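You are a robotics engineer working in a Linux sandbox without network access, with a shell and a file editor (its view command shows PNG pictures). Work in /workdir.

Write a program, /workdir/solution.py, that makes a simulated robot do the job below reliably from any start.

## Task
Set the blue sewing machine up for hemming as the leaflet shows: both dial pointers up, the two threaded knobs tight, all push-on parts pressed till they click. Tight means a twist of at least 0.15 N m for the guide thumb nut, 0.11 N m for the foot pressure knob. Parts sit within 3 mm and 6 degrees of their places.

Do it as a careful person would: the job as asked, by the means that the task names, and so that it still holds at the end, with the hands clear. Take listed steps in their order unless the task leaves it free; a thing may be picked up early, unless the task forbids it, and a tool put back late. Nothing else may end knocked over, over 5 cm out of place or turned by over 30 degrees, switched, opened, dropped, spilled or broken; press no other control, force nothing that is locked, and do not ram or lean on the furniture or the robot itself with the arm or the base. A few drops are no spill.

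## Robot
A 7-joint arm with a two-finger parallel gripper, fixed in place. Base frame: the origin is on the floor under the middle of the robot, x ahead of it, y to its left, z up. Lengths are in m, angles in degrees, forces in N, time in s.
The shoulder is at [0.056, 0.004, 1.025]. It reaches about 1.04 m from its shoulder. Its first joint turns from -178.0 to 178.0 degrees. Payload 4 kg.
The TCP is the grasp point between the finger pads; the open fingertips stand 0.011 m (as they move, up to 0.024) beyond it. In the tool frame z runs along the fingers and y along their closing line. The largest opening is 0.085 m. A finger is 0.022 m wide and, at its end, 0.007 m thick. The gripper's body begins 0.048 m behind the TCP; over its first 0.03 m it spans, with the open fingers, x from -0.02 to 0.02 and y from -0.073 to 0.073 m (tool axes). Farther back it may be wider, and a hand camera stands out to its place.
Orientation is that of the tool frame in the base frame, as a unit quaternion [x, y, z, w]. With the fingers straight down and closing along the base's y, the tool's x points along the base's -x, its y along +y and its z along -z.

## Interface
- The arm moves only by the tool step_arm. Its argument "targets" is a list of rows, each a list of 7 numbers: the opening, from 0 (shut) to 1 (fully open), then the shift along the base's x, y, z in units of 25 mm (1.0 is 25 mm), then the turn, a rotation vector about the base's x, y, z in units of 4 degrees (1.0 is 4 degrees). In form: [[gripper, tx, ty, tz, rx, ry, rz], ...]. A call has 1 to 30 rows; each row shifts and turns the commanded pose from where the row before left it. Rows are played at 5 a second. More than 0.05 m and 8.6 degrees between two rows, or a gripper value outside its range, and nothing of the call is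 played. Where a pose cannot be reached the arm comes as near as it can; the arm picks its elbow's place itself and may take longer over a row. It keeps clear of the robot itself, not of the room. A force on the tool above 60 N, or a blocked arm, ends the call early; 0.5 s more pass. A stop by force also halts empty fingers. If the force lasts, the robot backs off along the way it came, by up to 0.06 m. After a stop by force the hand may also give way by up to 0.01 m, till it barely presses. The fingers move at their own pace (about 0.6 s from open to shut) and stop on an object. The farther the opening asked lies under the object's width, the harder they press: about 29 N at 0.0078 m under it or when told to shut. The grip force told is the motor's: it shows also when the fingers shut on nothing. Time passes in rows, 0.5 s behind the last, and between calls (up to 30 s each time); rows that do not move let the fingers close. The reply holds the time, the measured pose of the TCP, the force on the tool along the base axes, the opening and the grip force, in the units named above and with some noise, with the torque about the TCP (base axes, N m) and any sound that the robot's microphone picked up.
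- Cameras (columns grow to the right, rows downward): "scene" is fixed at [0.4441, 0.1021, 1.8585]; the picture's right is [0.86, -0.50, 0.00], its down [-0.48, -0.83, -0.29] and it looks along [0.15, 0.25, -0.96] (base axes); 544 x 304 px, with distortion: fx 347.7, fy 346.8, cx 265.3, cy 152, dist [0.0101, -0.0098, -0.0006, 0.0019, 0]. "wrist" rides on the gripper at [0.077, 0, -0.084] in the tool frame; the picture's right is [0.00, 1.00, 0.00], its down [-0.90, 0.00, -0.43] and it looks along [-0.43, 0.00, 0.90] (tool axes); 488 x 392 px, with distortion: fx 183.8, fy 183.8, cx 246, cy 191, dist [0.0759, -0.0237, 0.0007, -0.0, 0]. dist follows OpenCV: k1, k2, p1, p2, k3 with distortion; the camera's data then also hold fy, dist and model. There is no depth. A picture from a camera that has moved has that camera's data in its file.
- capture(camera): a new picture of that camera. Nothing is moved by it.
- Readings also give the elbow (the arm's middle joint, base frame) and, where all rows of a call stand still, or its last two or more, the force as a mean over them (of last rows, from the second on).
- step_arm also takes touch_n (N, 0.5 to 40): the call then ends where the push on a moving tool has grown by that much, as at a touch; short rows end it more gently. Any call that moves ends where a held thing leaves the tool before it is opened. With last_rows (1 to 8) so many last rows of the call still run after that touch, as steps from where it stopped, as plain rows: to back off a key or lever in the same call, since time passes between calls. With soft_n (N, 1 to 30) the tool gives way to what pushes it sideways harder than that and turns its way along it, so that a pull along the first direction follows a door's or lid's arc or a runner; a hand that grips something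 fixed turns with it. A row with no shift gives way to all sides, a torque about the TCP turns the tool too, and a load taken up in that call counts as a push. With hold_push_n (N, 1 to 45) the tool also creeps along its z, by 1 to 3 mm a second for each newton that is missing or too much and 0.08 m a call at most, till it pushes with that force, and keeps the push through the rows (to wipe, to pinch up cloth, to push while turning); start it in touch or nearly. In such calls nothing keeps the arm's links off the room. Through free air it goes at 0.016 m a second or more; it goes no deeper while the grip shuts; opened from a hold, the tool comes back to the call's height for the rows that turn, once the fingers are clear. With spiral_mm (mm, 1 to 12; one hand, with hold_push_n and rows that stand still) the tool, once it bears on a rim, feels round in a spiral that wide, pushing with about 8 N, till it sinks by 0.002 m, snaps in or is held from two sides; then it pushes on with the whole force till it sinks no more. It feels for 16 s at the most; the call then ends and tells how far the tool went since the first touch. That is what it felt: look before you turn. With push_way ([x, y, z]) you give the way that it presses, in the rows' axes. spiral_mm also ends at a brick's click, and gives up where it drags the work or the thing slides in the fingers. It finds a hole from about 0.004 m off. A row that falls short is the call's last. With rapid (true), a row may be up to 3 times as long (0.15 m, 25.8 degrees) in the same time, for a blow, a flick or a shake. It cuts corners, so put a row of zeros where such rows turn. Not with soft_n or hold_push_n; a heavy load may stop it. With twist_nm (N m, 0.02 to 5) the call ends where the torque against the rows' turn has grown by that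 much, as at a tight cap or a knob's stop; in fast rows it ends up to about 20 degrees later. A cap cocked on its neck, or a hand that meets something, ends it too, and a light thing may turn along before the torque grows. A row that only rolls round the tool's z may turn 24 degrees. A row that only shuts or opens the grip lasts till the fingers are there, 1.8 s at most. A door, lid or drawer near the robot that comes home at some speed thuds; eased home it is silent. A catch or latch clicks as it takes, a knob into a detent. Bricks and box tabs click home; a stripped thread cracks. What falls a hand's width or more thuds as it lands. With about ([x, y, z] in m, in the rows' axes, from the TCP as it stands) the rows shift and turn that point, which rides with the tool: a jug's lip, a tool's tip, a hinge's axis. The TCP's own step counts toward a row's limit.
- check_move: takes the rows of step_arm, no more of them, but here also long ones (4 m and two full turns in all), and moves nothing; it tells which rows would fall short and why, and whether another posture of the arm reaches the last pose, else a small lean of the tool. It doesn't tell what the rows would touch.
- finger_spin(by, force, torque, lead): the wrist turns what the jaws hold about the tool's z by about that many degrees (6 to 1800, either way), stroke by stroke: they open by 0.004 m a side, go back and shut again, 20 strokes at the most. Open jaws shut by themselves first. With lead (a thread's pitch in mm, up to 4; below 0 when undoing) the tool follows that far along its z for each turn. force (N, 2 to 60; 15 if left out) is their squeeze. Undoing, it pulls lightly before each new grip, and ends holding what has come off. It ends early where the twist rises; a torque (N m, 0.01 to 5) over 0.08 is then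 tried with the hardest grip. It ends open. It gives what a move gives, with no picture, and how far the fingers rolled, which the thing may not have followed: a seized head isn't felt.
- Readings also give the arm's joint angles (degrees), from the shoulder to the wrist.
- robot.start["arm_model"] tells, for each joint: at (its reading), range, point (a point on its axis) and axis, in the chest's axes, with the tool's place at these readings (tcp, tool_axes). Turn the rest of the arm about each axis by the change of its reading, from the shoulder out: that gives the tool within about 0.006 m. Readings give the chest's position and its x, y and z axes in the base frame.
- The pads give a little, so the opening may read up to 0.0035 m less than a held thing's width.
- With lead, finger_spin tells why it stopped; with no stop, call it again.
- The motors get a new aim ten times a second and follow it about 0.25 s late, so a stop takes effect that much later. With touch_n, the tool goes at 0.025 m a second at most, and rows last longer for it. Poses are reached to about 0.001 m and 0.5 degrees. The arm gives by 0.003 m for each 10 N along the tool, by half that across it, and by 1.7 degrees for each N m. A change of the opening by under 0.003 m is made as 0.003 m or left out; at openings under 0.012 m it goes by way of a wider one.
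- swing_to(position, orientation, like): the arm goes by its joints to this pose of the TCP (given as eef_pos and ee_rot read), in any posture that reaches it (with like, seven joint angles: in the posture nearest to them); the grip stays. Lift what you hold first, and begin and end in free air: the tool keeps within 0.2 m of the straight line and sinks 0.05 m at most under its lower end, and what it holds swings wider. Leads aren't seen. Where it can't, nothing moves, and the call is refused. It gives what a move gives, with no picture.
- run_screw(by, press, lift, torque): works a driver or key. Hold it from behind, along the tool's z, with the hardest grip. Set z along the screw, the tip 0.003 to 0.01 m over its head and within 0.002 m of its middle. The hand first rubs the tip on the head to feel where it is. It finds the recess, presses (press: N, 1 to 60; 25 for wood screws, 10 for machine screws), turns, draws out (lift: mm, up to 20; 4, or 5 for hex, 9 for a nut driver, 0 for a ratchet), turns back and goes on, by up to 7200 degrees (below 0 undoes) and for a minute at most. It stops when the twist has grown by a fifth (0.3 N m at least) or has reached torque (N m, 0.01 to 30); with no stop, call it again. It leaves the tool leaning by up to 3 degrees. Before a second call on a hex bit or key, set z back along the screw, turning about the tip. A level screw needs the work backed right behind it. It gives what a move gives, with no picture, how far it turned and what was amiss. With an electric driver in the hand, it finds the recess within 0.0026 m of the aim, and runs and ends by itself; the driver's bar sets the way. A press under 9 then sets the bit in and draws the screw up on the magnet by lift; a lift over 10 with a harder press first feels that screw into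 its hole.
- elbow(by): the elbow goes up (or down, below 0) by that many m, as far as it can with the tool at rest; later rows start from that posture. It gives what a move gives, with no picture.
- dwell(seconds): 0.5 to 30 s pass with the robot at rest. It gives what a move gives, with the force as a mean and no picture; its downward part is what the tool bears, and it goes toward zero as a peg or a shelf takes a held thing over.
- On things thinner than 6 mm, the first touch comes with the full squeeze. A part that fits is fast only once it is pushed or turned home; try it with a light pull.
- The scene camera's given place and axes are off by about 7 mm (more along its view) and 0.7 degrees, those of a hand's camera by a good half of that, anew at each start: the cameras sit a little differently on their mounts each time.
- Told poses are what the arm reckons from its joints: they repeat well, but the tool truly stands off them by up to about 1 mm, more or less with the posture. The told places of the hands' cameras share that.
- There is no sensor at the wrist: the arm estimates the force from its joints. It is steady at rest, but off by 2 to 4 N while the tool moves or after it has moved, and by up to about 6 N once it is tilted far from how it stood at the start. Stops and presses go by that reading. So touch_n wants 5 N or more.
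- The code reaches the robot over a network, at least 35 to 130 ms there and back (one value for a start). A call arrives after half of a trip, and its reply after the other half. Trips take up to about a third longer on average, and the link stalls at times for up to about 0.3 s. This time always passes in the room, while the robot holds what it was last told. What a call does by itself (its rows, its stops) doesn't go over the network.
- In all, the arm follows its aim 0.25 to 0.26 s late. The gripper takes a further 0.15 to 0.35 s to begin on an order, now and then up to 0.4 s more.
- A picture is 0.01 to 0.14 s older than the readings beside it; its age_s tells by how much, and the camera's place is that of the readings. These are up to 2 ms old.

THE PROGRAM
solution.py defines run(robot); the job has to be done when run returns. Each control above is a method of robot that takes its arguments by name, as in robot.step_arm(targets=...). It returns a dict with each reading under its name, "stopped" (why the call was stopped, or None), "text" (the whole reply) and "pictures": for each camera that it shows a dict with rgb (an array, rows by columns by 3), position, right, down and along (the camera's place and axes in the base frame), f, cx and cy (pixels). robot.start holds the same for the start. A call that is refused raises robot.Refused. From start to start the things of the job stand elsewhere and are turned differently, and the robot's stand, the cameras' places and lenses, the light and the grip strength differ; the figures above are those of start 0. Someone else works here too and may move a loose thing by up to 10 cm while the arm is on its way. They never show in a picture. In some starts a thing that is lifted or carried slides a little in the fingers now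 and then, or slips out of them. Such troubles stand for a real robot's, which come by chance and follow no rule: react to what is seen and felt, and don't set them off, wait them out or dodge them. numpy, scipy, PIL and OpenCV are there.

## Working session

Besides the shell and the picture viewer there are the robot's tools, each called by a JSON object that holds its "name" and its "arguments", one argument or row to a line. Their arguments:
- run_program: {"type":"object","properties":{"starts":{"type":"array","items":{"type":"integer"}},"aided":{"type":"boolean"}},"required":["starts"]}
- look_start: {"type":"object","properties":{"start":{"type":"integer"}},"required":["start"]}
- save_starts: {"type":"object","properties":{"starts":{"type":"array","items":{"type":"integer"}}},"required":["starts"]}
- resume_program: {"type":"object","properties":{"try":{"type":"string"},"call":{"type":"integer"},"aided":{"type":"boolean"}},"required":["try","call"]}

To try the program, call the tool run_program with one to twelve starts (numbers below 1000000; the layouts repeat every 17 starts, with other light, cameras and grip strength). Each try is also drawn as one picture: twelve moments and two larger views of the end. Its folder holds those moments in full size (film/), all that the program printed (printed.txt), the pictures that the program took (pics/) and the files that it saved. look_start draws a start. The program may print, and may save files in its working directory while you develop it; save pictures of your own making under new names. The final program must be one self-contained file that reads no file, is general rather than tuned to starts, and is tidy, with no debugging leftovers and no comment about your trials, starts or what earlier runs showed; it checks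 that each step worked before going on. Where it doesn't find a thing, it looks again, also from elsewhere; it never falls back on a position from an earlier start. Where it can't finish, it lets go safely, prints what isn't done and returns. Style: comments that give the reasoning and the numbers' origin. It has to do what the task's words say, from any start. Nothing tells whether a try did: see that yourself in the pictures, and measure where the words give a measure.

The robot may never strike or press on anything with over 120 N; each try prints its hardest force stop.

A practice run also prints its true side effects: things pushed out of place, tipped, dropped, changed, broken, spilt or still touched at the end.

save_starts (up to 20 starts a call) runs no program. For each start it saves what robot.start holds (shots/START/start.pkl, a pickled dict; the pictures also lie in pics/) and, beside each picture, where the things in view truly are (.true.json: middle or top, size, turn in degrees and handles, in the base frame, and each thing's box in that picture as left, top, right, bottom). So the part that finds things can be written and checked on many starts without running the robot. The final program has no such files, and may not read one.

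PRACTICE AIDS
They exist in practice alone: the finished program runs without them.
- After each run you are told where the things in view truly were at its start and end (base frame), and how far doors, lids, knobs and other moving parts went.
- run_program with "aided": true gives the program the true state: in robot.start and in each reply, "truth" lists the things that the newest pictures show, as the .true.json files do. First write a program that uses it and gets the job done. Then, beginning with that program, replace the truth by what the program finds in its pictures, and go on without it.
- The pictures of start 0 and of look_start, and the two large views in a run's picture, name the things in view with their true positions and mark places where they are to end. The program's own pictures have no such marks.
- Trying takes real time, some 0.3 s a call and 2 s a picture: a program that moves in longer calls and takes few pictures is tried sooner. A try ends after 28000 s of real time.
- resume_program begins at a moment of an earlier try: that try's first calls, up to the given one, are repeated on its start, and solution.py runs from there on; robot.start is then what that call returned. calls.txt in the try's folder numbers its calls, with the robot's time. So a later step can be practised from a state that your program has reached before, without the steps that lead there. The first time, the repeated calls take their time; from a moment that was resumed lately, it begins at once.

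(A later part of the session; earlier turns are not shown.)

```bash
cd /workdir && cat src/d_vision.py src/e_parts.py
```

```text
# ------------------------------------------------------------------- vision
# An outline is an n x 4 x 3 array. For each of its points it holds the place, the
# direction of the edge, the outward direction, and the weights of red, green and
# blue by which the inside exceeds the outside (all zero where that is not known).

ANY, DARKER, LESS_BLUE, LESS_YELLOW = (0, 0, 0), (-0.6, -0.6, -0.6), (1, 0, -1), (-0.5, 0, 1)


def outline(points, along, out, contrast):
    return np.stack(np.broadcast_arrays(points, unit(along), unit(out), np.array(contrast, float)), 1)


def ring(radius, z, x=0.0, y=0.0, contrast=ANY):
    count = int(np.clip(radius / 0.0004, 10, 48))
    out = turn(Z, np.arange(count) * 360 / count)[:, :3, 0]
    return outline([x, y, z] + radius * out, np.cross(Z, out), out, contrast)


def line(a, b, out, contrast=ANY, step=0.004):
    a, b = np.array(a, float), np.array(b, float)
    count = max(3, int(np.linalg.norm(b - a) / step))
    return outline(a + (np.arange(count)[:, None] + 1) / (count + 1) * (b - a), b - a, out, contrast)


def polygon(corners, z, contrast=ANY, step=0.004):
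    """A level outline through corners that run anticlockwise."""
    corners = np.c_[corners, np.full(len(corners), z)]
    return np.vstack([line(a, b, np.cross(b - a, Z), contrast, step)
                      for a, b in zip(corners, np.roll(corners, -1, 0))])


def rectangle(x, y, z, contrast=ANY, step=0.004):
    return polygon([(x[0], y[0]), (x[1], y[0]), (x[1], y[1]), (x[0], y[1])], z, contrast, step)


def moved(pose, edges):
    edges = edges.copy()
    edges[:, :3] = edges[:, :3] @ pose[:3, :3].T
    edges[:, 0] += pose[:3, 3]
    return edges


def contour(solid, eye):
    """The outline of a solid as seen from `eye`: a box's edges, or a cylinder's rims and flanks."""
    x, y, z = solid.half
    if solid.rounding:
        eye = apply(inverse(solid.frame), eye)
        aside = np.degrees(np.arccos(x / max(x, np.hypot(*eye[:2]))))
        corners = x * turn(Z, heading(eye) + np.array([-aside, aside]))[:, :3, 0]
        edges = [ring(x, -z), ring(x, z)]
    else:
        corners = np.array([(-x, -y, 0), (x, -y, 0), (x, y, 0), (-x, y, 0)])
        edges = [polygon(corners[:, :2], height, step=0.003) for height in (-z, z)]
    if z > 0.003:
        edges += [line(corner - z * Z, corner + z * Z, corner, step=0.002) for corner in corners]
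    return moved(solid.frame, np.vstack(edges))


class View:
    """A picture with its camera. A wrist picture also knows the hand that is in it."""

    def __init__(self, picture, tcp=None, hand=(), mount=np.eye(4)):
        self.rgb = picture["rgb"].astype(np.float32)
        self.focal = np.array([picture["f"], picture.get("fy", picture["f"])])
        self.centre = np.array([picture["cx"], picture["cy"]])
        self.dist = np.array(picture.get("dist", np.zeros(5)))
        self.told = shift(picture["position"])
        axes = np.array([picture["right"], picture["down"], picture["along"]]).T
        self.told[:3, :3] = Rotation.from_matrix(axes).as_matrix()
        if tcp is not None:
            # Counting from the TCP's reading keeps seeing and moving in one frame.
            self.tool = self.told @ inverse(CAMERA)
            self.tool[:3, 3] = tcp
            self.told = self.tool @ CAMERA
        self.hand = [solid.placed(self.tool) for solid in hand]
        self.seat(mount)
        self.mask_hand()

    def seat(self, mount):
        """Correct the camera's told pose by how it truly sits on its mount."""
        self.pose = self.told @ mount
        self.eye = self.pose[:3, 3]

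    def mask_hand(self):
        self.free = self.uncovered(self.hand, 4)

    def uncovered(self, solids, margin):
        """A mask of the pixels on which none of the solids shows."""
        covered = np.zeros(self.rgb.shape[:2], np.uint8)
        for solid in solids:
            points = solid.points(max(0.008, solid.half.max() / 6))
            points = points[(points - self.eye) @ self.pose[:3, 2] > 0.02]
            if len(points):
                cv2.fillConvexPoly(covered, cv2.convexHull(self.project(points).astype(np.int32)), 1)
        free = 1 - cv2.dilate(covered, np.ones((2 * margin + 1,) * 2)).astype(np.float32)
        free[:3] = free[-3:] = free[:, :3] = free[:, -3:] = 0
        return free

    def project(self, points):
        """Pixels of base-frame points; those behind or far beside land outside."""
        local = (points - self.eye) @ self.pose[:3, :3]
        flat = local[..., :2] / np.maximum(local[..., 2:], 1e-3)
        r2 = np.minimum((flat ** 2).sum(-1, keepdims=True), 3.0)
        k1, k2, p1, p2, k3 = self.dist
        cross = 2 * flat[..., :1] * flat[..., 1:]
        bent = (flat * (1 + r2 * (k1 + r2 * (k2 + r2 * k3)))
                + cross * [p1, p2] + (r2 + 2 * np.minimum(flat ** 2, 3.0)) * [p2, p1])
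        return bent * self.focal + self.centre

    def sample(self, pixels, image=None, method=cv2.INTER_LINEAR):
        grid = np.clip(pixels, -99, 9999).reshape(len(pixels), -1, 2).astype(np.float32)
        values = cv2.remap(self.rgb if image is None else image, grid, None, method)
        return values.reshape(pixels.shape[:-1] + values.shape[2:])

    def sees(self, points, solids=()):
        """Which points are in the picture, and hidden neither by the hand nor by a solid."""
        seen = self.sample(self.project(points), self.free) > 0.99
        if seen.any() and len(solids):
            away = np.r_[0.002:0.02:0.003, 0.02:0.3:0.012][:, None, None]
            towards = self.eye - points[seen]
            rays = points[seen] + away * unit(towards)
            before = away[..., 0] < np.linalg.norm(towards, axis=-1)
            seen[seen] = ~((distance_to(solids, rays) < -0.0006) & before).any(0)
        return seen

    def trace(self, edges, reach):
        """Look across each outline point for the strongest edge within `reach` pixels.
        Gives its pixel, the normal there, and how clearly (0 to 1) it runs as it should."""
        at = self.project(edges[:, 0])
        along = unit(self.project(edges[:, 0] + 1e-4 * edges[:, 1]) - at)
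        normal = along[:, ::-1] * [1, -1]
        outward = self.project(edges[:, 0] + 1e-4 * edges[:, 2]) - at
        normal *= np.where((normal * outward).sum(1, keepdims=True) < 0, -1, 1)
        steps = np.arange(-reach - 1, reach + 1.01, 0.25)
        grid = (at[:, None, None] + steps[:, None, None] * normal[:, None, None]
                + np.array([[-0.8], [0], [0.8]]) * along[:, None, None])
        profile = self.sample(grid, method=cv2.INTER_CUBIC).mean(2)
        drop = (profile[:, :-6] - profile[:, 6:]) / (profile.mean(1, keepdims=True) + 12)
        strength = np.where(edges[:, 3].any(1)[:, None], np.einsum("nsc,nc->ns", drop, edges[:, 3]),
                            np.linalg.norm(drop, axis=2))
        peak = strength[:, 1:-1].argmax(1) + 1
        low, top, high = (strength[np.arange(len(at)), peak + k] for k in (-1, 0, 1))
        between = np.clip(0.5 * (low - high) / np.minimum(low - 2 * top + high, -1e-9), -1, 1)
        found = at + (steps[peak + 3] + 0.25 * between)[:, None] * normal
        ends = self.sample(found[:, None] + np.array([[-0.75], [0.75]]) * along[:, None])
        lengthwise = np.linalg.norm((ends[:, 0] - ends[:, 1]) / (ends.mean(1) + 12), axis=1)
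        clear = np.clip(1 - (2 * lengthwise ** 2 + 0.05 ** 2) / np.maximum(top, 0.01) ** 2, 0, 1)
        return found, normal, clear * (top >= np.maximum(low, high))


def fit_edges(scene, spread, reaches):
    """Find the unknowns for which the outlines of `scene(unknowns)`, pairs of view and
    outline, lie on the pictures' edges. `spread` is how far each may be from zero.
    Gives the unknowns and, for each pair, the share of points that lie on an edge."""
    values, probes = np.zeros(len(spread)), np.diag(spread) / 100
    for reach in reaches:
        traced = [view.trace(edges, reach) for view, edges in scene(values)]

        def gaps(values):
            return [((view.project(edges[:, 0]) - at) * normal).sum(1)
                    for (view, edges), (at, normal, _) in zip(scene(values), traced)]

        gap, clear = np.concatenate(gaps(values)), np.concatenate([trace[2] for trace in traced])
        slopes = np.array([np.concatenate(gaps(values + probe)) - gap for probe in probes]).T * 100
        change = np.zeros(len(spread))
        for _ in range(8):
            # Points that caught a wrong edge lose their weight; a pixel is good to about 0.5.
            weight = 4 * clear / (1 + ((gap + slopes @ change) / max(0.4, reach / 4)) ** 2)
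            change = -np.linalg.solve(slopes.T * weight @ slopes + np.eye(len(spread)),
                                      slopes.T * weight @ gap + values / spread)
        values = values + change * spread
    return values, np.array([np.mean(np.sqrt(trace[2]) * np.exp(-gap ** 4))
                             for gap, trace in zip(gaps(values), traced)])


def freedom(*spreads):
    """The moves for `align`: shifts along and turns (radians) about a thing's own axes."""
    return np.diag(spreads)[np.flatnonzero(spreads)]


def align(views, outline_from, pose, moves, solids=(), reaches=(2.5, 1.5)):
    """Lay a thing's outline, which may depend on where it is seen from, on the pictures. `moves`
    are the likely changes of its pose. Gives the pose and the share of the outline that fits."""
    shown = [(view, outline_from(apply(inverse(pose), view.eye))) for view in views]
    shown = [(view, edges[view.sees(moved(pose, edges)[:, 0], solids)]) for view, edges in shown]
    shown = [(view, seen) for view, seen in shown if len(seen) >= 6]
    if not shown:
        return pose, 0.0

    def scene(values):
        return [(view, moved(pose @ nudge(values @ moves), seen)) for view, seen in shown]

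    values, shares = fit_edges(scene, np.ones(len(moves)), reaches)
    return pose @ nudge(values @ moves), np.average(shares, weights=[len(seen) for _, seen in shown])


# ---------------------------------------------------------------- the parts
# A part's frame stands under its middle as it lies there, z up.

@dataclass
class Look:
    """What a part looks like."""
    edges: np.ndarray  # its outline
    top: float  # height of the face by which it is sought
    face: np.ndarray  # points of that face
    colour: tuple  # usual value and spread of each of the `shades` there
    hole: float = 0.0  # log of the brightness in its middle against that of the face
    turns: int = 0  # after how many degrees its outline repeats; 0 if it is round
    depth: float = 0.007  # how far under `top` its edges count in a search


# Redness, yellowness and lightness against the table, as medians over many pictures.
BLACK = ((-0.05, -0.05, -0.8), (0.12, 0.08, 0.55))
CREAM = ((-0.03, 0.02, 0.4), (0.08, 0.05, 0.45))
IVORY = ((-0.03, 0.12, 0.4), (0.08, 0.04, 0.45))
STEEL = ((-0.08, -0.04, 0.3), (0.08, 0.035, 0.55))
BRASS = ((0.15, 0.58, 0.1), (0.1, 0.17, 0.6))
AMBER = ((0.2, 0.9, 0.0), (0.12, 0.35, 0.5))
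RED = ((0.9, -0.62, -0.4), (0.22, 0.2, 0.4))
BLUE = ((-0.29, -0.32, -0.75), (0.12, 0.12, 0.45))
WOOD = ((0.12, 0.22, 0.25), (0.1, 0.1, 0.4))


def round_look(radius, top, colour, bore=0.0, hole=0.0, more=(), contrast=ANY, foot=False):
    """A round part with a flat top, perhaps with a bore. Where top and side are of one
    shade, the edge of its `foot` shows better than the near edge of its top."""
    rings = ([ring(radius, z, contrast=contrast) for z in (top, 0)[:1 + foot]]
             + [ring(bore, top)] * bool(bore) + list(more))
    return Look(np.vstack(rings), top, ring((radius + bore) / 2, top)[:, 0], colour, hole)


def dial_look(colour):
    pointer = polygon([(0.0035, -0.005), (0.02, 0), (0.0035, 0.005)], 0.018, DARKER, 0.0015)
    return replace(round_look(0.021, 0.018, colour, more=[pointer]), turns=360)


def flat_look(x, y, top, colour, more, turns, step=0.004):
    """A part with a rectangular top."""
    face = rectangle(np.add(x, (0.004, -0.004)), np.add(y, (0.004, -0.004)), top)[:, 0]
    return Look(np.vstack([rectangle(x, y, top, step=step), *more]), top, face, colour, np.nan, turns)


ALL_ROUND = tuple(range(-180, 180, 15))
LEANS = (0, -12, 12, -24, 24, -36, 36, -48)


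@dataclass(frozen=True)
class Hold:
    """Where the fingers take a part."""
    width: float  # between the pads
    low: float  # height of the lowest fingertip
    sides: tuple = ALL_ROUND  # azimuths from which the hand may come
    x: float = 0.0
    play: float = 0.006  # how far the pads may be set off along their width
    on_corner: bool = False  # a leaning hand has its lowest corner right on the axis

    def grasps(self, lean, aside):
        """The tool pose for each side. The more the hand leans, the nearer the pads'
        lowest corner comes to the part's axis, so that they keep a long contact."""
        pose, side = pointing_down(0.0, lean), np.sign(lean)
        offset = FINGER_HALF * np.cos(np.radians(lean)) * max(0, 1 - abs(lean) / 50) * (not self.on_corner)
        corner = apply(pose, [side * FINGER_HALF, 0, fingertip(self.width)])
        pose = shift([side * offset + aside, 0, self.low] - corner) @ pose
        return shift(self.x * X) @ turn(Z, np.array(self.sides, float)) @ pose


@dataclass(eq=False)
class Part:
    name: str
    shape: list  # solids
    look: Look
    seat: np.ndarray = None  # where it belongs, in the machine's frame
    entry: float = 0.0  # how far before its seat it meets its pin or socket
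    holds: tuple = ()  # the first serves to fit it, the others only to move it
    leans: tuple = LEANS  # of the hand, for fitting it
    rests: float = 0.0  # height of its foot over the table, where it lies
    drop: float = 0.0  # it is let go this much early: over a narrow well, or on top of its thread
    clicks: bool = False
    twist: float = 0.0  # N m, if it is screwed on
    feel: tuple = None  # x and z of the spot where a fingertip can feel that it is seated
    falls: tuple = (90, 180)  # tilts about its y at which it rests, and looks other than upright
    waist: tuple = None  # x, z and width of the place where it is taken when it has fallen
    inner: np.ndarray = field(default_factory=lambda: np.eye(4))  # see `fallen`

    @property
    def keyed(self):
        return self.look.turns > 0

    @property
    def height(self):
        return cloud(self.shape)[:, 2].max()

    @property
    def radius(self):
        return np.linalg.norm(cloud(self.shape)[:, :2], axis=1).max()

    def at(self, pose):
        return [solid.placed(pose) for solid in self.shape]

    def outline(self, eye):
        """Its edges as seen from a point of its frame."""
        if abs(self.inner[2, 2]) > 0.999:
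            return self.look.edges
        return np.vstack([contour(solid, eye) for solid in self.shape])


def disc(name, radius, height, look, seat, entry, low, **more):
    usual = dict(holds=(Hold(2 * radius, low),), feel=(0, height), waist=(0, height / 2, 2 * radius))
    return Part(name, look=look, seat=seat, entry=entry,
                **{"shape": [cylinder(radius, (0, height))], **usual, **more})


def reel(radius, core, height, flange):
    return [cylinder(radius, (0, flange)), cylinder(core, (flange, height - flange)),
            cylinder(radius, (height - flange, height))]


def on_top(hole, height):
    return shift([COVER_HOLES[hole], 0.0003, TOP + height])


def on_front(height):
    """A dial's seat: its face to the front and its pointer, the part's x, up."""
    return shift([DIAL_X, FRONT - 0.002, height]) @ turn(X, 90.0) @ turn(Z, 90.0)


CASE = disc("bobbin case", 0.016, 0.0145, round_look(0.016, 0.0145, BLACK, 0.0113, np.nan, foot=True),
            shift([*WELL, 0.036]), 0.015, 0.008, drop=0.0115, feel=(0.0135, 0.0145))
BOBBIN = disc("wound bobbin", 0.0102, 0.012, round_look(0.0102, 0.012, IVORY, 0.0029, -0.6),
              shift([*WELL, 0.0375]), 0.0135, 0.005, drop=0.0095, falls=(90,))
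LID = Part("bobbin cover",
           [box((-0.023, 0.023), (-0.027, 0.027), (0, 0.004)),
            box((-0.002, 0.002), (-0.012, 0.012), (0.004, 0.012))],
           flat_look((-0.023, 0.023), (-0.027, 0.027), 0.004, STEEL, [], 180, 0.003),
           shift([*WELL, WELL_RIM]), 0.004, (Hold(0.004, 0.0055, (-90, 90), play=0),), rests=0.012,
           clicks=True, feel=(0, 0.012), falls=(159,), waist=(0, 0.002, 0.054))
GUIDE = Part("hem guide",
             [box((-0.036, 0.039), (-0.011, 0.011), (0, 0.003)),
              box((-0.039, -0.036), (-0.028, 0.028), (0, 0.016))],
             flat_look((-0.036, 0.039), (-0.011, 0.011), 0.003, STEEL,
                       [ring(0.0035, 0.003, 0.0023), ring(0.003, 0.003, 0.0293),
                        rectangle((-0.039, -0.036), (-0.028, 0.028), 0.016)], 360, 0.003),
             shift([STUD[0] - 0.0015, STUD[1], BED]), 0.016,
             (Hold(0.003, 0.005, (-90, 90), -0.0375, 0.012), Hold(0.056, 0.002, (0, 180), -0.0375, 0)),
             feel=(0.015, 0.003), falls=(190,), waist=(-0.0375, 0.008, 0.056))
NUT = disc("guide thumb nut", 0.0115, 0.011, round_look(0.0113, 0.011, BRASS, 0.0033, -0.6, foot=True),
           shift([*STUD, BED + 0.003]), 0.013, 0.003, leans=(24, 30, -24, -36), drop=0.006, twist=0.15,
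           feel=(-0.007, 0.011), falls=(90,))
LENGTH_DIAL = disc("length dial", 0.0215, 0.018, dial_look(RED), on_front(LOWER_SHAFT), 0.011, 0.004,
                   leans=(-24, -36, -48, -60), clicks=True)
STITCH_DIAL = replace(LENGTH_DIAL, name="stitch dial", look=dial_look(CREAM), seat=on_front(UPPER_SHAFT))
HANDWHEEL = disc("small handwheel", 0.0275, 0.022, round_look(0.027, 0.022, CREAM, 0.0115, -0.1),
                 shift([RIGHT + 0.0068, KNOB_STUD[1], UPPER_SHAFT]) @ turn(Y, 90.0), 0.0155, 0.004,
                 leans=(-36, -48, -56, -64), clicks=True)
COVER = Part("top cover", [box((-0.109, 0.109), (-0.028, 0.028), (0, 0.012))],
             flat_look((-0.109, 0.109), (-0.028, 0.028), 0.012, CREAM,
                       [ring(r, 0.012, x + 0.001, contrast=DARKER)
                        for x, r in zip(COVER_HOLES, (0.0065, 0.0055) * 2)], 360, 0.006),
             shift([-0.0014, 0.0003, TOP]), 0.026,
             tuple(Hold(0.056, 0.003, (0, 180), x, 0) for x in (0.028, 0, -0.028)),
             feel=(0.055, 0.012), falls=())
KNOB = disc("foot pressure knob", 0.0125, 0.018,
            round_look(0.012, 0.018, BLACK, contrast=DARKER, foot=True),
            shift([*KNOB_STUD, TOP]), 0.011, 0.006, drop=0.006, twist=0.11)
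POST = Part("thread guide post",
            [cylinder(0.003, (0, 0.012)), cylinder(0.008, (0.012, 0.014)),
             cylinder(0.004, (0.014, 0.03)), cylinder(0.0075, (0.03, 0.037))],
            round_look(0.0075, 0.037, STEEL, more=[ring(0.008, 0.014)]),
            on_top(0, 0.002), 0.01, (Hold(0.015, 0.022),), rests=0.008, clicks=True,
            feel=(0, 0.037), falls=(90,), waist=(0, 0.032, 0.015))
TENSION = disc("tension wheel", 0.0115, 0.014, round_look(0.0113, 0.014, AMBER, foot=True),
               on_top(1, 0.013), 0.007, 0.004, clicks=True)
BARE_BOBBIN = disc("bare steel bobbin", 0.01, 0.012, round_look(0.0101, 0.012, STEEL, 0.0029, -0.6),
                   on_top(3, 0.013), 0.013, 0.002, shape=reel(0.01, 0.005, 0.012, 0.0015),
                   feel=None, falls=(90,))
SPOOL_PIN = Part("spool pin",
                 [cylinder(0.003, (0, 0.012)), cylinder(0.009, (0.012, 0.014)),
                  cylinder(0.0033, (0.014, 0.075)), cylinder(0.002, (0.075, 0.087))],
                 replace(round_look(0.009, 0.014, CREAM, contrast=LESS_YELLOW), hole=np.nan),
                 on_top(2, 0.002), 0.01, (Hold(0.0065, 0.016, play=0),), rests=0.008, clicks=True,
                 feel=(0, 0.087), falls=(95.5,), waist=(0, 0.03, 0.0065))
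FELT = disc("spool felt", 0.016, 0.005, round_look(0.016, 0.005, RED, 0.0038, np.nan, foot=True),
            on_top(2, 0.015), 0.074, 0.0, holds=(Hold(0.032, 0.0003, play=0, on_corner=True),),
            rests=0.012, feel=None, falls=())
SPOOL = Part("hemming thread spool", reel(0.016, 0.0145, 0.056, 0.003),
             round_look(0.016, 0.056, IVORY, 0.0036, -0.6),
             on_top(2, 0.02), 0.069, (Hold(0.032, 0.03), Hold(0.032, 0.042)),
             falls=(90,), waist=(0, 0.028, 0.0305))
CAP = Part("spool cap", [cylinder(0.0167, (0, 0.004)), cylinder(0.0075, (0.004, 0.014))],
           replace(round_look(0.0165, 0.004, BLUE, more=[ring(0.0023, 0.014, contrast=DARKER)]), hole=np.nan),
           on_top(2, 0.076), 0.011, (Hold(0.015, 0.005),), clicks=True,
           feel=(0, 0.014), falls=(132.6, 180), waist=(0, 0.002, 0.0334))

# In the order of the leaflet.
PARTS = (CASE, BOBBIN, LID, GUIDE, NUT, LENGTH_DIAL, STITCH_DIAL, HANDWHEEL, COVER, KNOB,
         POST, TENSION, BARE_BOBBIN, SPOOL_PIN, FELT, SPOOL, CAP)
# The parts that lie raised are on a wooden rack with two decks.
RACK = Part("rack", [box((-0.06, 0.06), (-0.06, 0.06), (0, 0.012)), box((-0.06, 0.06), (0.02, 0.06), (0, 0.019))],
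            flat_look((-0.0585, 0.0585), (0.0205, 0.0595), 0.018, WOOD,
                      [rectangle((-0.0585, 0.052), (-0.056, 0.0205), 0.012, step=0.006)], 360, 0.006))


def fallen(part, tilt):
    """A part that has tipped over about its y, described as a part of its own. Its frame
    stands level under the waist, and `inner` is the pose of the true part in it."""
    x, z, width = part.waist
    inner = turn(Y, float(tilt)) @ shift([-x, 0, -z])
    rise = -cloud(part.at(inner))[:, 2].min()
    inner = shift(rise * Z) @ inner
    shape = part.at(inner)
    if tilt == 180:  # all but the case show their socket underneath
        socket = (0.0033, -0.6) if part is not CASE else (0.0, 0.0)
        look = round_look(width / 2 - 0.0003, part.height, part.look.colour, *socket,
                          foot=part in (CASE, KNOB, TENSION))
    else:
        edges = np.vstack([contour(solid, 0.3 * Z) for solid in shape])
        above = edges[:, 0] + np.arange(0.002, 0.03, 0.002)[:, None, None] * Z
        edges = edges[(distance_to(shape, above).min(0) > -0.0006) & (abs(edges[:, 1, 2]) < 0.7)]
        # Points well inside it show its colour from wherever it is seen.
        core = cloud([Solid(solid.frame, solid.half / 2, solid.rounding / 2) for solid in shape], 0.005)
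        look = Look(edges, edges[:, 0, 2].max(), core, part.look.colour, np.nan, 360, 1.0)
    hold = Hold(width, max(0.0015, rise - 0.01), ALL_ROUND if tilt == 180 else (0, 180), play=0)
    return replace(part, shape=shape, look=look, holds=(hold,), inner=inner, rests=0.0)


STANCES = {part: [part] + [fallen(part, tilt) for tilt in part.falls] for part in PARTS}


def stance_of(part, pose):
    """The way in which a part lies at this pose, and the level frame of that stance."""
    tilt = angle_between(pose[:3, 2], Z)
    stance = min(STANCES[part], key=lambda stance: abs(angle_between(stance.inner[:3, 2], Z) - tilt))
    return stance, pose @ inverse(stance.inner)
```

```bash
cd /workdir && cat src/f_sight.py src/f_tfinder.py src/g_plan.py
```

```text
# ------------------------------------------------------- finding the machine

MACHINE_EDGES = np.vstack([
    rectangle((-0.103, 0.103), (-0.022, 0.022), TOP, DARKER, 0.007),  # the black patch
    ring(0.0167, WELL_RIM, *WELL, LESS_BLUE),
    rectangle((-0.1725, -0.0973), (-0.0489, 0.0011), BED + 0.0006, LESS_BLUE),  # needle plate
])
# The far edge and the tip of each open finger's pad, in the tool frame.
FINGER_EDGES = np.vstack([
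    edge for y, tip in ((-OPEN / 2, fingertip(OPEN)), (OPEN / 2, fingertip(OPEN)))
    for edge in (line((-FINGER_HALF, y, -0.022), (-FINGER_HALF, y, tip), -X, DARKER),
                 line((-FINGER_HALF, y, tip), (0.008, y, tip), Z, DARKER, 0.003))])


def level_grid(frame, x, y, step):
    """Points of a level rectangle in a frame, row by row along y."""
    grid = np.meshgrid(np.arange(*x, step), np.arange(*y, step), [0.0])
    return apply(frame, np.stack(grid, -1)[:, :, 0])


def spot_machine(view, centre, half, yaws):
    """Seek the machine's top, a black patch in a blue frame, within `half` of `centre`.
    Gives a score (0.6 to 1 for the machine, under 0.3 for anything else) and its pose."""
    step = 0.004
    grid = level_grid(flat_pose(*centre, TABLE + TOP), *[(-half - 0.17, half + 0.17)] * 2, step)
    pixels = view.project(grid)
    rgb, free = view.sample(pixels), view.sample(pixels, view.free)
    log = np.log(rgb + 10)
    light = np.where(free > 0.5, log.mean(2), np.log(100)).astype(np.float32)
    # Blue paint has about as much blue as red and green; the warm room has far less.
    blue = (np.clip((log[..., 2] - log[..., 0] + 0.17) / 0.12, 0, 1) * (rgb.sum(2) > 120)
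            * np.clip((log[..., 2] - log[..., 1] + 0.22) / 0.08, 0, 1) * free)
    best = (0.0, None)
    for yaw in yaws:
        x, y, _ = np.moveaxis(apply(turn(Z, -yaw), level_grid(np.eye(4), *[(-0.172, 0.174)] * 2, step)), 2, 0)
        patch = (abs(x) < 0.1) & (abs(y) < 0.019)
        frame = (x > -0.165) & (x < 0.11) & (abs(y) < 0.032) & ((abs(x) > 0.105) | (abs(y) > 0.024))
        patch, frame = (np.float32(mask / mask.sum()) for mask in (patch, frame))
        score = (np.clip(cv2.filter2D(light, -1, frame - patch), 0, 1.2)
                 * np.clip(cv2.filter2D(blue, -1, frame - patch / 2), 0, 1)
                 * (grid @ turn(Z, yaw)[:3, 1] > 0))  # it faces its user
        at = np.unravel_index(score.argmax(), score.shape)
        if score[at] > best[0]:
            best = (score[at], flat_pose(*grid[at][:2], TABLE, yaw))
    return best


def calibrate(views, machine, mount, reaches):
    """Fit the machine's pose and the camera's seat to all views at once. The machine's
    edges fix the camera's turn; the open fingers fix its place against the hand.
    Gives both, and the share of the machine's outline that fits."""
    solids = [solid.placed(machine) for solid in MACHINE + FITTINGS]
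    shown = [(view, MACHINE_EDGES[view.sees(moved(machine, MACHINE_EDGES)[:, 0], solids)]) for view in views]
    shown = [(view, edges) for view, edges in shown if len(edges) > 25]

    def poses(values):
        return machine @ nudge(np.r_[values[:3], 0, 0, values[3]]), mount @ nudge(values[4:])

    def scene(values):
        pose, seat = poses(values)
        for view in views:
            view.seat(seat)
        return ([(view, moved(pose, edges)) for view, edges in shown]
                + [(view, moved(view.tool, FINGER_EDGES)) for view in views])

    # The arm's reckoning of heights is off by up to 2 mm, which only many views can show.
    spread = [0.01, 0.01, 0.002 if len(views) > 1 else 1e-5, 0.03] + [0.004] * 3 + [0.006] * 3
    values, shares = fit_edges(scene, np.array(spread), reaches)
    scene(values)
    return *poses(values), shares[:len(shown)].mean() if shown else 0.0


# --------------------------------------------------------- finding the parts

CONVINCING = 0.3
SHADES = np.array([[1, -1, 0], [-0.75, 1.75, -1], [1 / 3, 1 / 3, 1 / 3]])


def shades(rgb):
    """Redness, yellowness and lightness, which a change of light only shifts."""
    return np.log(rgb + 6) @ SHADES.T


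def table_shades(views, machine):
    """The bare table round the machine is what the parts' colours are measured against."""
    spots = level_grid(machine, (-0.2, 0.25), (-0.27, 0.15), 0.02).reshape(-1, 3)
    solids = [solid.placed(machine) for solid in MACHINE]
    return np.median(np.vstack([shades(view.sample(view.project(spots)))[view.sees(spots, solids)]
                                for view in views]), 0)


@dataclass
class Sighting:
    part: Part
    pose: np.ndarray
    score: float  # up to 1; see CONVINCING


class Finder:
    """Seeks parts in a level rectangle, in one view or in many at once."""

    STEP = 0.0015

    def __init__(self, views, frame, x, y, solids, table):
        self.views, self.frame, self.solids, self.table = views, frame, solids, table
        self.corner = np.array([x[0], y[0]])
        # Projecting every fourth point is enough; the others are interpolated.
        self.grid = level_grid(frame @ shift([1.5 * self.STEP, 1.5 * self.STEP, 0]), x, y, 4 * self.STEP)
        self.masks = [view.free * view.uncovered(solids, 1) for view in views]
        self.fields = {}

    def field(self, height):
        """The edges of all views, laid over each other on a level at this height. Only what
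        truly is at that height adds up. Angles are doubled, so light and dark count alike."""
        if height not in self.fields:
            total, weights = 0, 0
            grid = self.grid + height * Z
            for view, mask in zip(self.views, self.masks):
                away = np.linalg.norm(view.eye - grid, axis=2)
                steep = np.clip(((view.eye[2] - grid[..., 2]) / away - 0.5) / 0.4, 0, 1)
                layers = np.dstack([view.project(grid), steep / away ** 2, away / view.focal[0] / self.STEP])
                layers = cv2.resize(layers.astype(np.float32), None, fx=4, fy=4)
                pixels, weight, coarseness = layers[..., :2], layers[..., 2], layers[..., 3]
                level = np.log(view.sample(pixels, cv2.GaussianBlur(view.rgb, (0, 0), 0.6)) + 12)
                dx, dy = (cv2.Sobel(level, -1, *order, scale=1 / 8) for order in ((1, 0), (0, 1)))
                doubled = np.dstack([(dx * dx - dy * dy).sum(2), 2 * (dx * dy).sum(2)])
                faint = (0.05 / np.maximum(coarseness, 1)) ** 2
                weight = weight * (view.sample(pixels, mask) > 0.99)
                total += doubled * (weight / (np.linalg.norm(doubled, axis=2) + faint))[..., None]
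                weights += weight
            self.fields[height] = total / np.maximum(weights, 0.5)[..., None]
        return self.fields[height]

    def candidates(self, part, foot, count):
        """The poses at which the edges best follow the outline of the part's top."""
        look = part.look
        edges = look.edges[np.abs(look.edges[:, 0, 2] - look.top) < look.depth]
        under = np.trunc((look.top - edges[:, 0, 2]) / 0.007) * 0.009
        levels = np.round((foot + look.top - under) / 0.003) * 0.003
        half = int(part.radius / self.STEP) + 2
        best, best_yaw = np.full(self.field(levels[0]).shape[:2], -1.0), 0.0
        for yaw in np.arange(0, look.turns or 1, np.degrees(0.003 / part.radius)):
            fit = 0
            for level in set(levels):
                turned = moved(turn(Z, yaw), edges[levels == level])
                columns, rows = (np.round(turned[:, 0, :2] / self.STEP).astype(int) + half).T
                twice = 2 * np.radians(heading(turned[:, 1]) + 90)
                kernel = np.zeros((2 * half + 1, 2 * half + 1, 2), np.float32)
                np.add.at(kernel, (rows, columns), np.c_[np.cos(twice), np.sin(twice)] / len(edges))
                fit += sum(cv2.filter2D(self.field(level)[..., k], -1, kernel[..., k],
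                                        borderType=cv2.BORDER_CONSTANT) for k in (0, 1))
            best_yaw, best = np.where(fit > best, yaw, best_yaw), np.maximum(best, fit)
        rows, columns = np.nonzero((best == cv2.dilate(best, np.ones((9, 9)))) & (best > 0.15))
        return [self.frame @ flat_pose(*self.corner + self.STEP * np.array([columns[k], rows[k]]),
                                       foot, best_yaw[rows[k], columns[k]])
                for k in np.argsort(-best[rows, columns])[:count]]

    def search(self, part, foot, count=10):
        sightings = [judge(part, pose, self.views, self.solids, self.table)
                     for pose in self.candidates(part, foot, count)]
        return sorted(sightings, key=lambda sighting: -sighting.score)


def strangeness(part, pose, views, solids, table):
    """How unlike the part's colours those at this pose are, in squared spreads."""
    look, costs, holes = part.look, [], []
    points = apply(pose, np.vstack([look.top * Z, look.face]))
    # The face may be in shadow or in a glare, where the picture's channels run into their limit.
    usual, spread = np.array(look.colour)
    gains = np.arange(-1.5, 2.01, 0.1)
    full = table + usual + gains[:, None] * Z
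    expected = shades(np.clip(np.exp(full @ inverse(SHADES).T) - 6, 0, 253))
    left = np.linalg.norm(expected[:, :2], axis=1) / np.linalg.norm(full[:, :2], axis=1)
    tolerance = np.maximum(np.minimum(left, 1)[:, None] * spread * [1, 1, 0], [0.05, 0.03, 0.1])
    for view in views:
        seen, rgb = view.sees(points, solids), view.sample(view.project(points))
        if seen.mean() > 0.25:
            face = shades(np.median(rgb[1:][seen[1:]], 0))
            misses = (face - expected) / tolerance
            costs.append(min(30, ((misses ** 2).sum(1) + (gains / spread[2]) ** 2).min()))
            holes += [shades(rgb[0])[2] - face[2]] * int(seen[0])
    hole = np.nan_to_num(max(np.median(holes), -0.7) - look.hole) if holes else 0.0
    return np.mean(costs or 30) + (hole / 0.22) ** 2


def judge(part, pose, views, solids, table):
    """Lay a part's outline on the views, and score outline and colours together."""
    views = [view for view in views if angle_between(view.eye - pose[:3, 3], pose[:3, 2]) < 58]
    views = sorted(views, key=lambda view: np.linalg.norm(view.eye - pose[:3, 3]))
    solids = [solid for solid in solids if solid.distance(pose[:3, 3]) < 0.25]
    views = [view for view in views if view.sees(apply(pose, part.look.face[::3]), solids).mean() > 0.25]
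    if strangeness(part, pose, views, solids, table) > 25:
        return Sighting(part, pose, 0.0)
    pose, share = align(views[:4], part.outline, pose,
                        freedom(0.004, 0.004, 0, 0, 0, 0.1 * part.keyed), solids + part.at(pose))
    return Sighting(part, pose, share * np.exp(-strangeness(part, pose, views, solids, table) / 16))


def assign(sightings):
    """Give each part the sighting that suits all of them best: no two parts in one place."""
    parts = list(dict.fromkeys(sighting.part for sighting in sightings))
    spots, chosen = [], {}
    for sighting in sorted(sightings, key=lambda sighting: -sighting.score):
        near = [np.linalg.norm(sighting.pose[:2, 3] - spot) < 0.012 for spot in spots] + [True]
        if near.index(True) == len(spots):
            spots.append(sighting.pose[:2, 3])
        chosen.setdefault((parts.index(sighting.part), near.index(True)), sighting)
    worth = np.zeros((len(parts), len(spots)))
    for pair, sighting in chosen.items():
        worth[pair] = np.log(max(sighting.score / CONVINCING, 1))
    return {chosen[pair].part: chosen[pair].pose
            for pair in zip(*linear_sum_assignment(worth, maximize=True)) if worth[pair] > 0}


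# ------------------------------------------------------------ choosing grips

HOVER = 0.055  # from this far over a part the wrist camera sees it beyond the fingertips
STANDOFF = 0.025  # a held part waits this far before its pin or socket
PICK_PLAY, RELEASE_PLAY = 0.01, 0.005  # how much wider than the part the fingers open


@dataclass(eq=False)
class Style:
    """How the hand stands on a part: its pose for each side from which it may come."""
    width: float
    sides: tuple
    grasps: np.ndarray
    cost: float = 0.0


@dataclass
class Approach:
    """The hand coming in on a straight line."""
    cost: float
    tool: np.ndarray  # its pose at the end
    way: np.ndarray  # from there back to the beginning
    gap: float  # between the fingers
    posture: np.ndarray  # the joints at the beginning


@dataclass
class Carry:
    """One way to take a part, with the approaches by which it can then be delivered."""
    width: float
    grasp: np.ndarray  # the tool in the frame of the part, once that is between the pads
    pick: Approach
    places: list  # the cheapest first

    @property
    def cost(self):
        return self.pick.cost + self.places[0].cost


def styles(holds, leans):
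    return [Style(hold.width, hold.sides, hold.grasps(lean, aside), (lean / 56) ** 2 + 2 * bool(aside))
            for hold in holds for lean in leans
            for aside in (0.0, hold.play, -hold.play)[:3 if hold.play and abs(lean) <= 30 else 1]]


def spun(grasp, width, turns=0):
    """The style of a grip that is already given, turned about z in all ways that `turns` allows."""
    sides = np.arange(0.0, 360, turns or 15)
    return Style(width, tuple(sides), turn(Z, sides) @ grasp)


def approaches(motion, solids, frame, distance, play, choice, roll=0.0):
    """For each style and each side, the approach down the z of a part's frame, if there is one.
    Those that leave the hand little room cost more. With `roll`, one finger goes lower."""
    near = [solid for solid in solids[1:] if solid.distance(frame[:3, 3]) < 0.2 + distance]
    found = {}
    for style in choice:
        gap = style.width + play
        tips, body = cloud(fingers(gap), 0.006), cloud(hand_body(gap))
        pads = shift((fingertip(gap) - 0.005) * Z)
        grasps = style.grasps @ pads @ turn(X, roll) @ inverse(pads)
        ways = np.stack([frame @ shift(share * distance * Z) @ grasps for share in (1, 0.5, 0)], 1)
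        q, costs = motion.rate(solids, ways)
        for k in np.flatnonzero(np.isfinite(costs)):
            room = distance_to(near + solids[:1], apply(ways[k], body)).min() - 0.003
            if room >= 0:
                room = min(room, distance_to(near + solids[:bool(roll)], apply(ways[k], tips)).min() + 0.0005)
            if room >= 0:
                cost = costs[k] + style.cost + 3 * max(0, 1 - room / 0.012) ** 2 + bool(roll)
                found.setdefault(style, {})[k] = Approach(cost, ways[k, -1], distance * frame[:3, 2], gap, q[k])
    return found


def by_cost(things):
    return sorted(things, key=lambda thing: thing.cost)


def listed(options):
    """The approaches of all styles, the cheapest first."""
    return by_cost(approach for sides in options.values() for approach in sides.values())


def cheapest(options, count):
    """Keep only the styles with the cheapest approaches."""
    return dict(sorted(options.items(), key=lambda pair: min(a.cost for a in pair[1].values()))[:count])


def carries(picks, places, turns):
    """Join the approaches at both ends, the cheapest first. A part may be taken from one side
    and delivered from another if that turns it by a multiple of `turns`, or if `turns` is 0."""
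    found = []
    for style in (style for style in picks if style in places):
        joined = [Carry(style.width, style.grasps[a], pick,
                        by_cost(place for b, place in places[style].items()
                                if (style.sides[b] - style.sides[a]) % (turns or 1) == 0))
                  for a, pick in picks[style].items()]
        found += by_cost(carry for carry in joined if carry.places)[:3]
    return by_cost(found)
```

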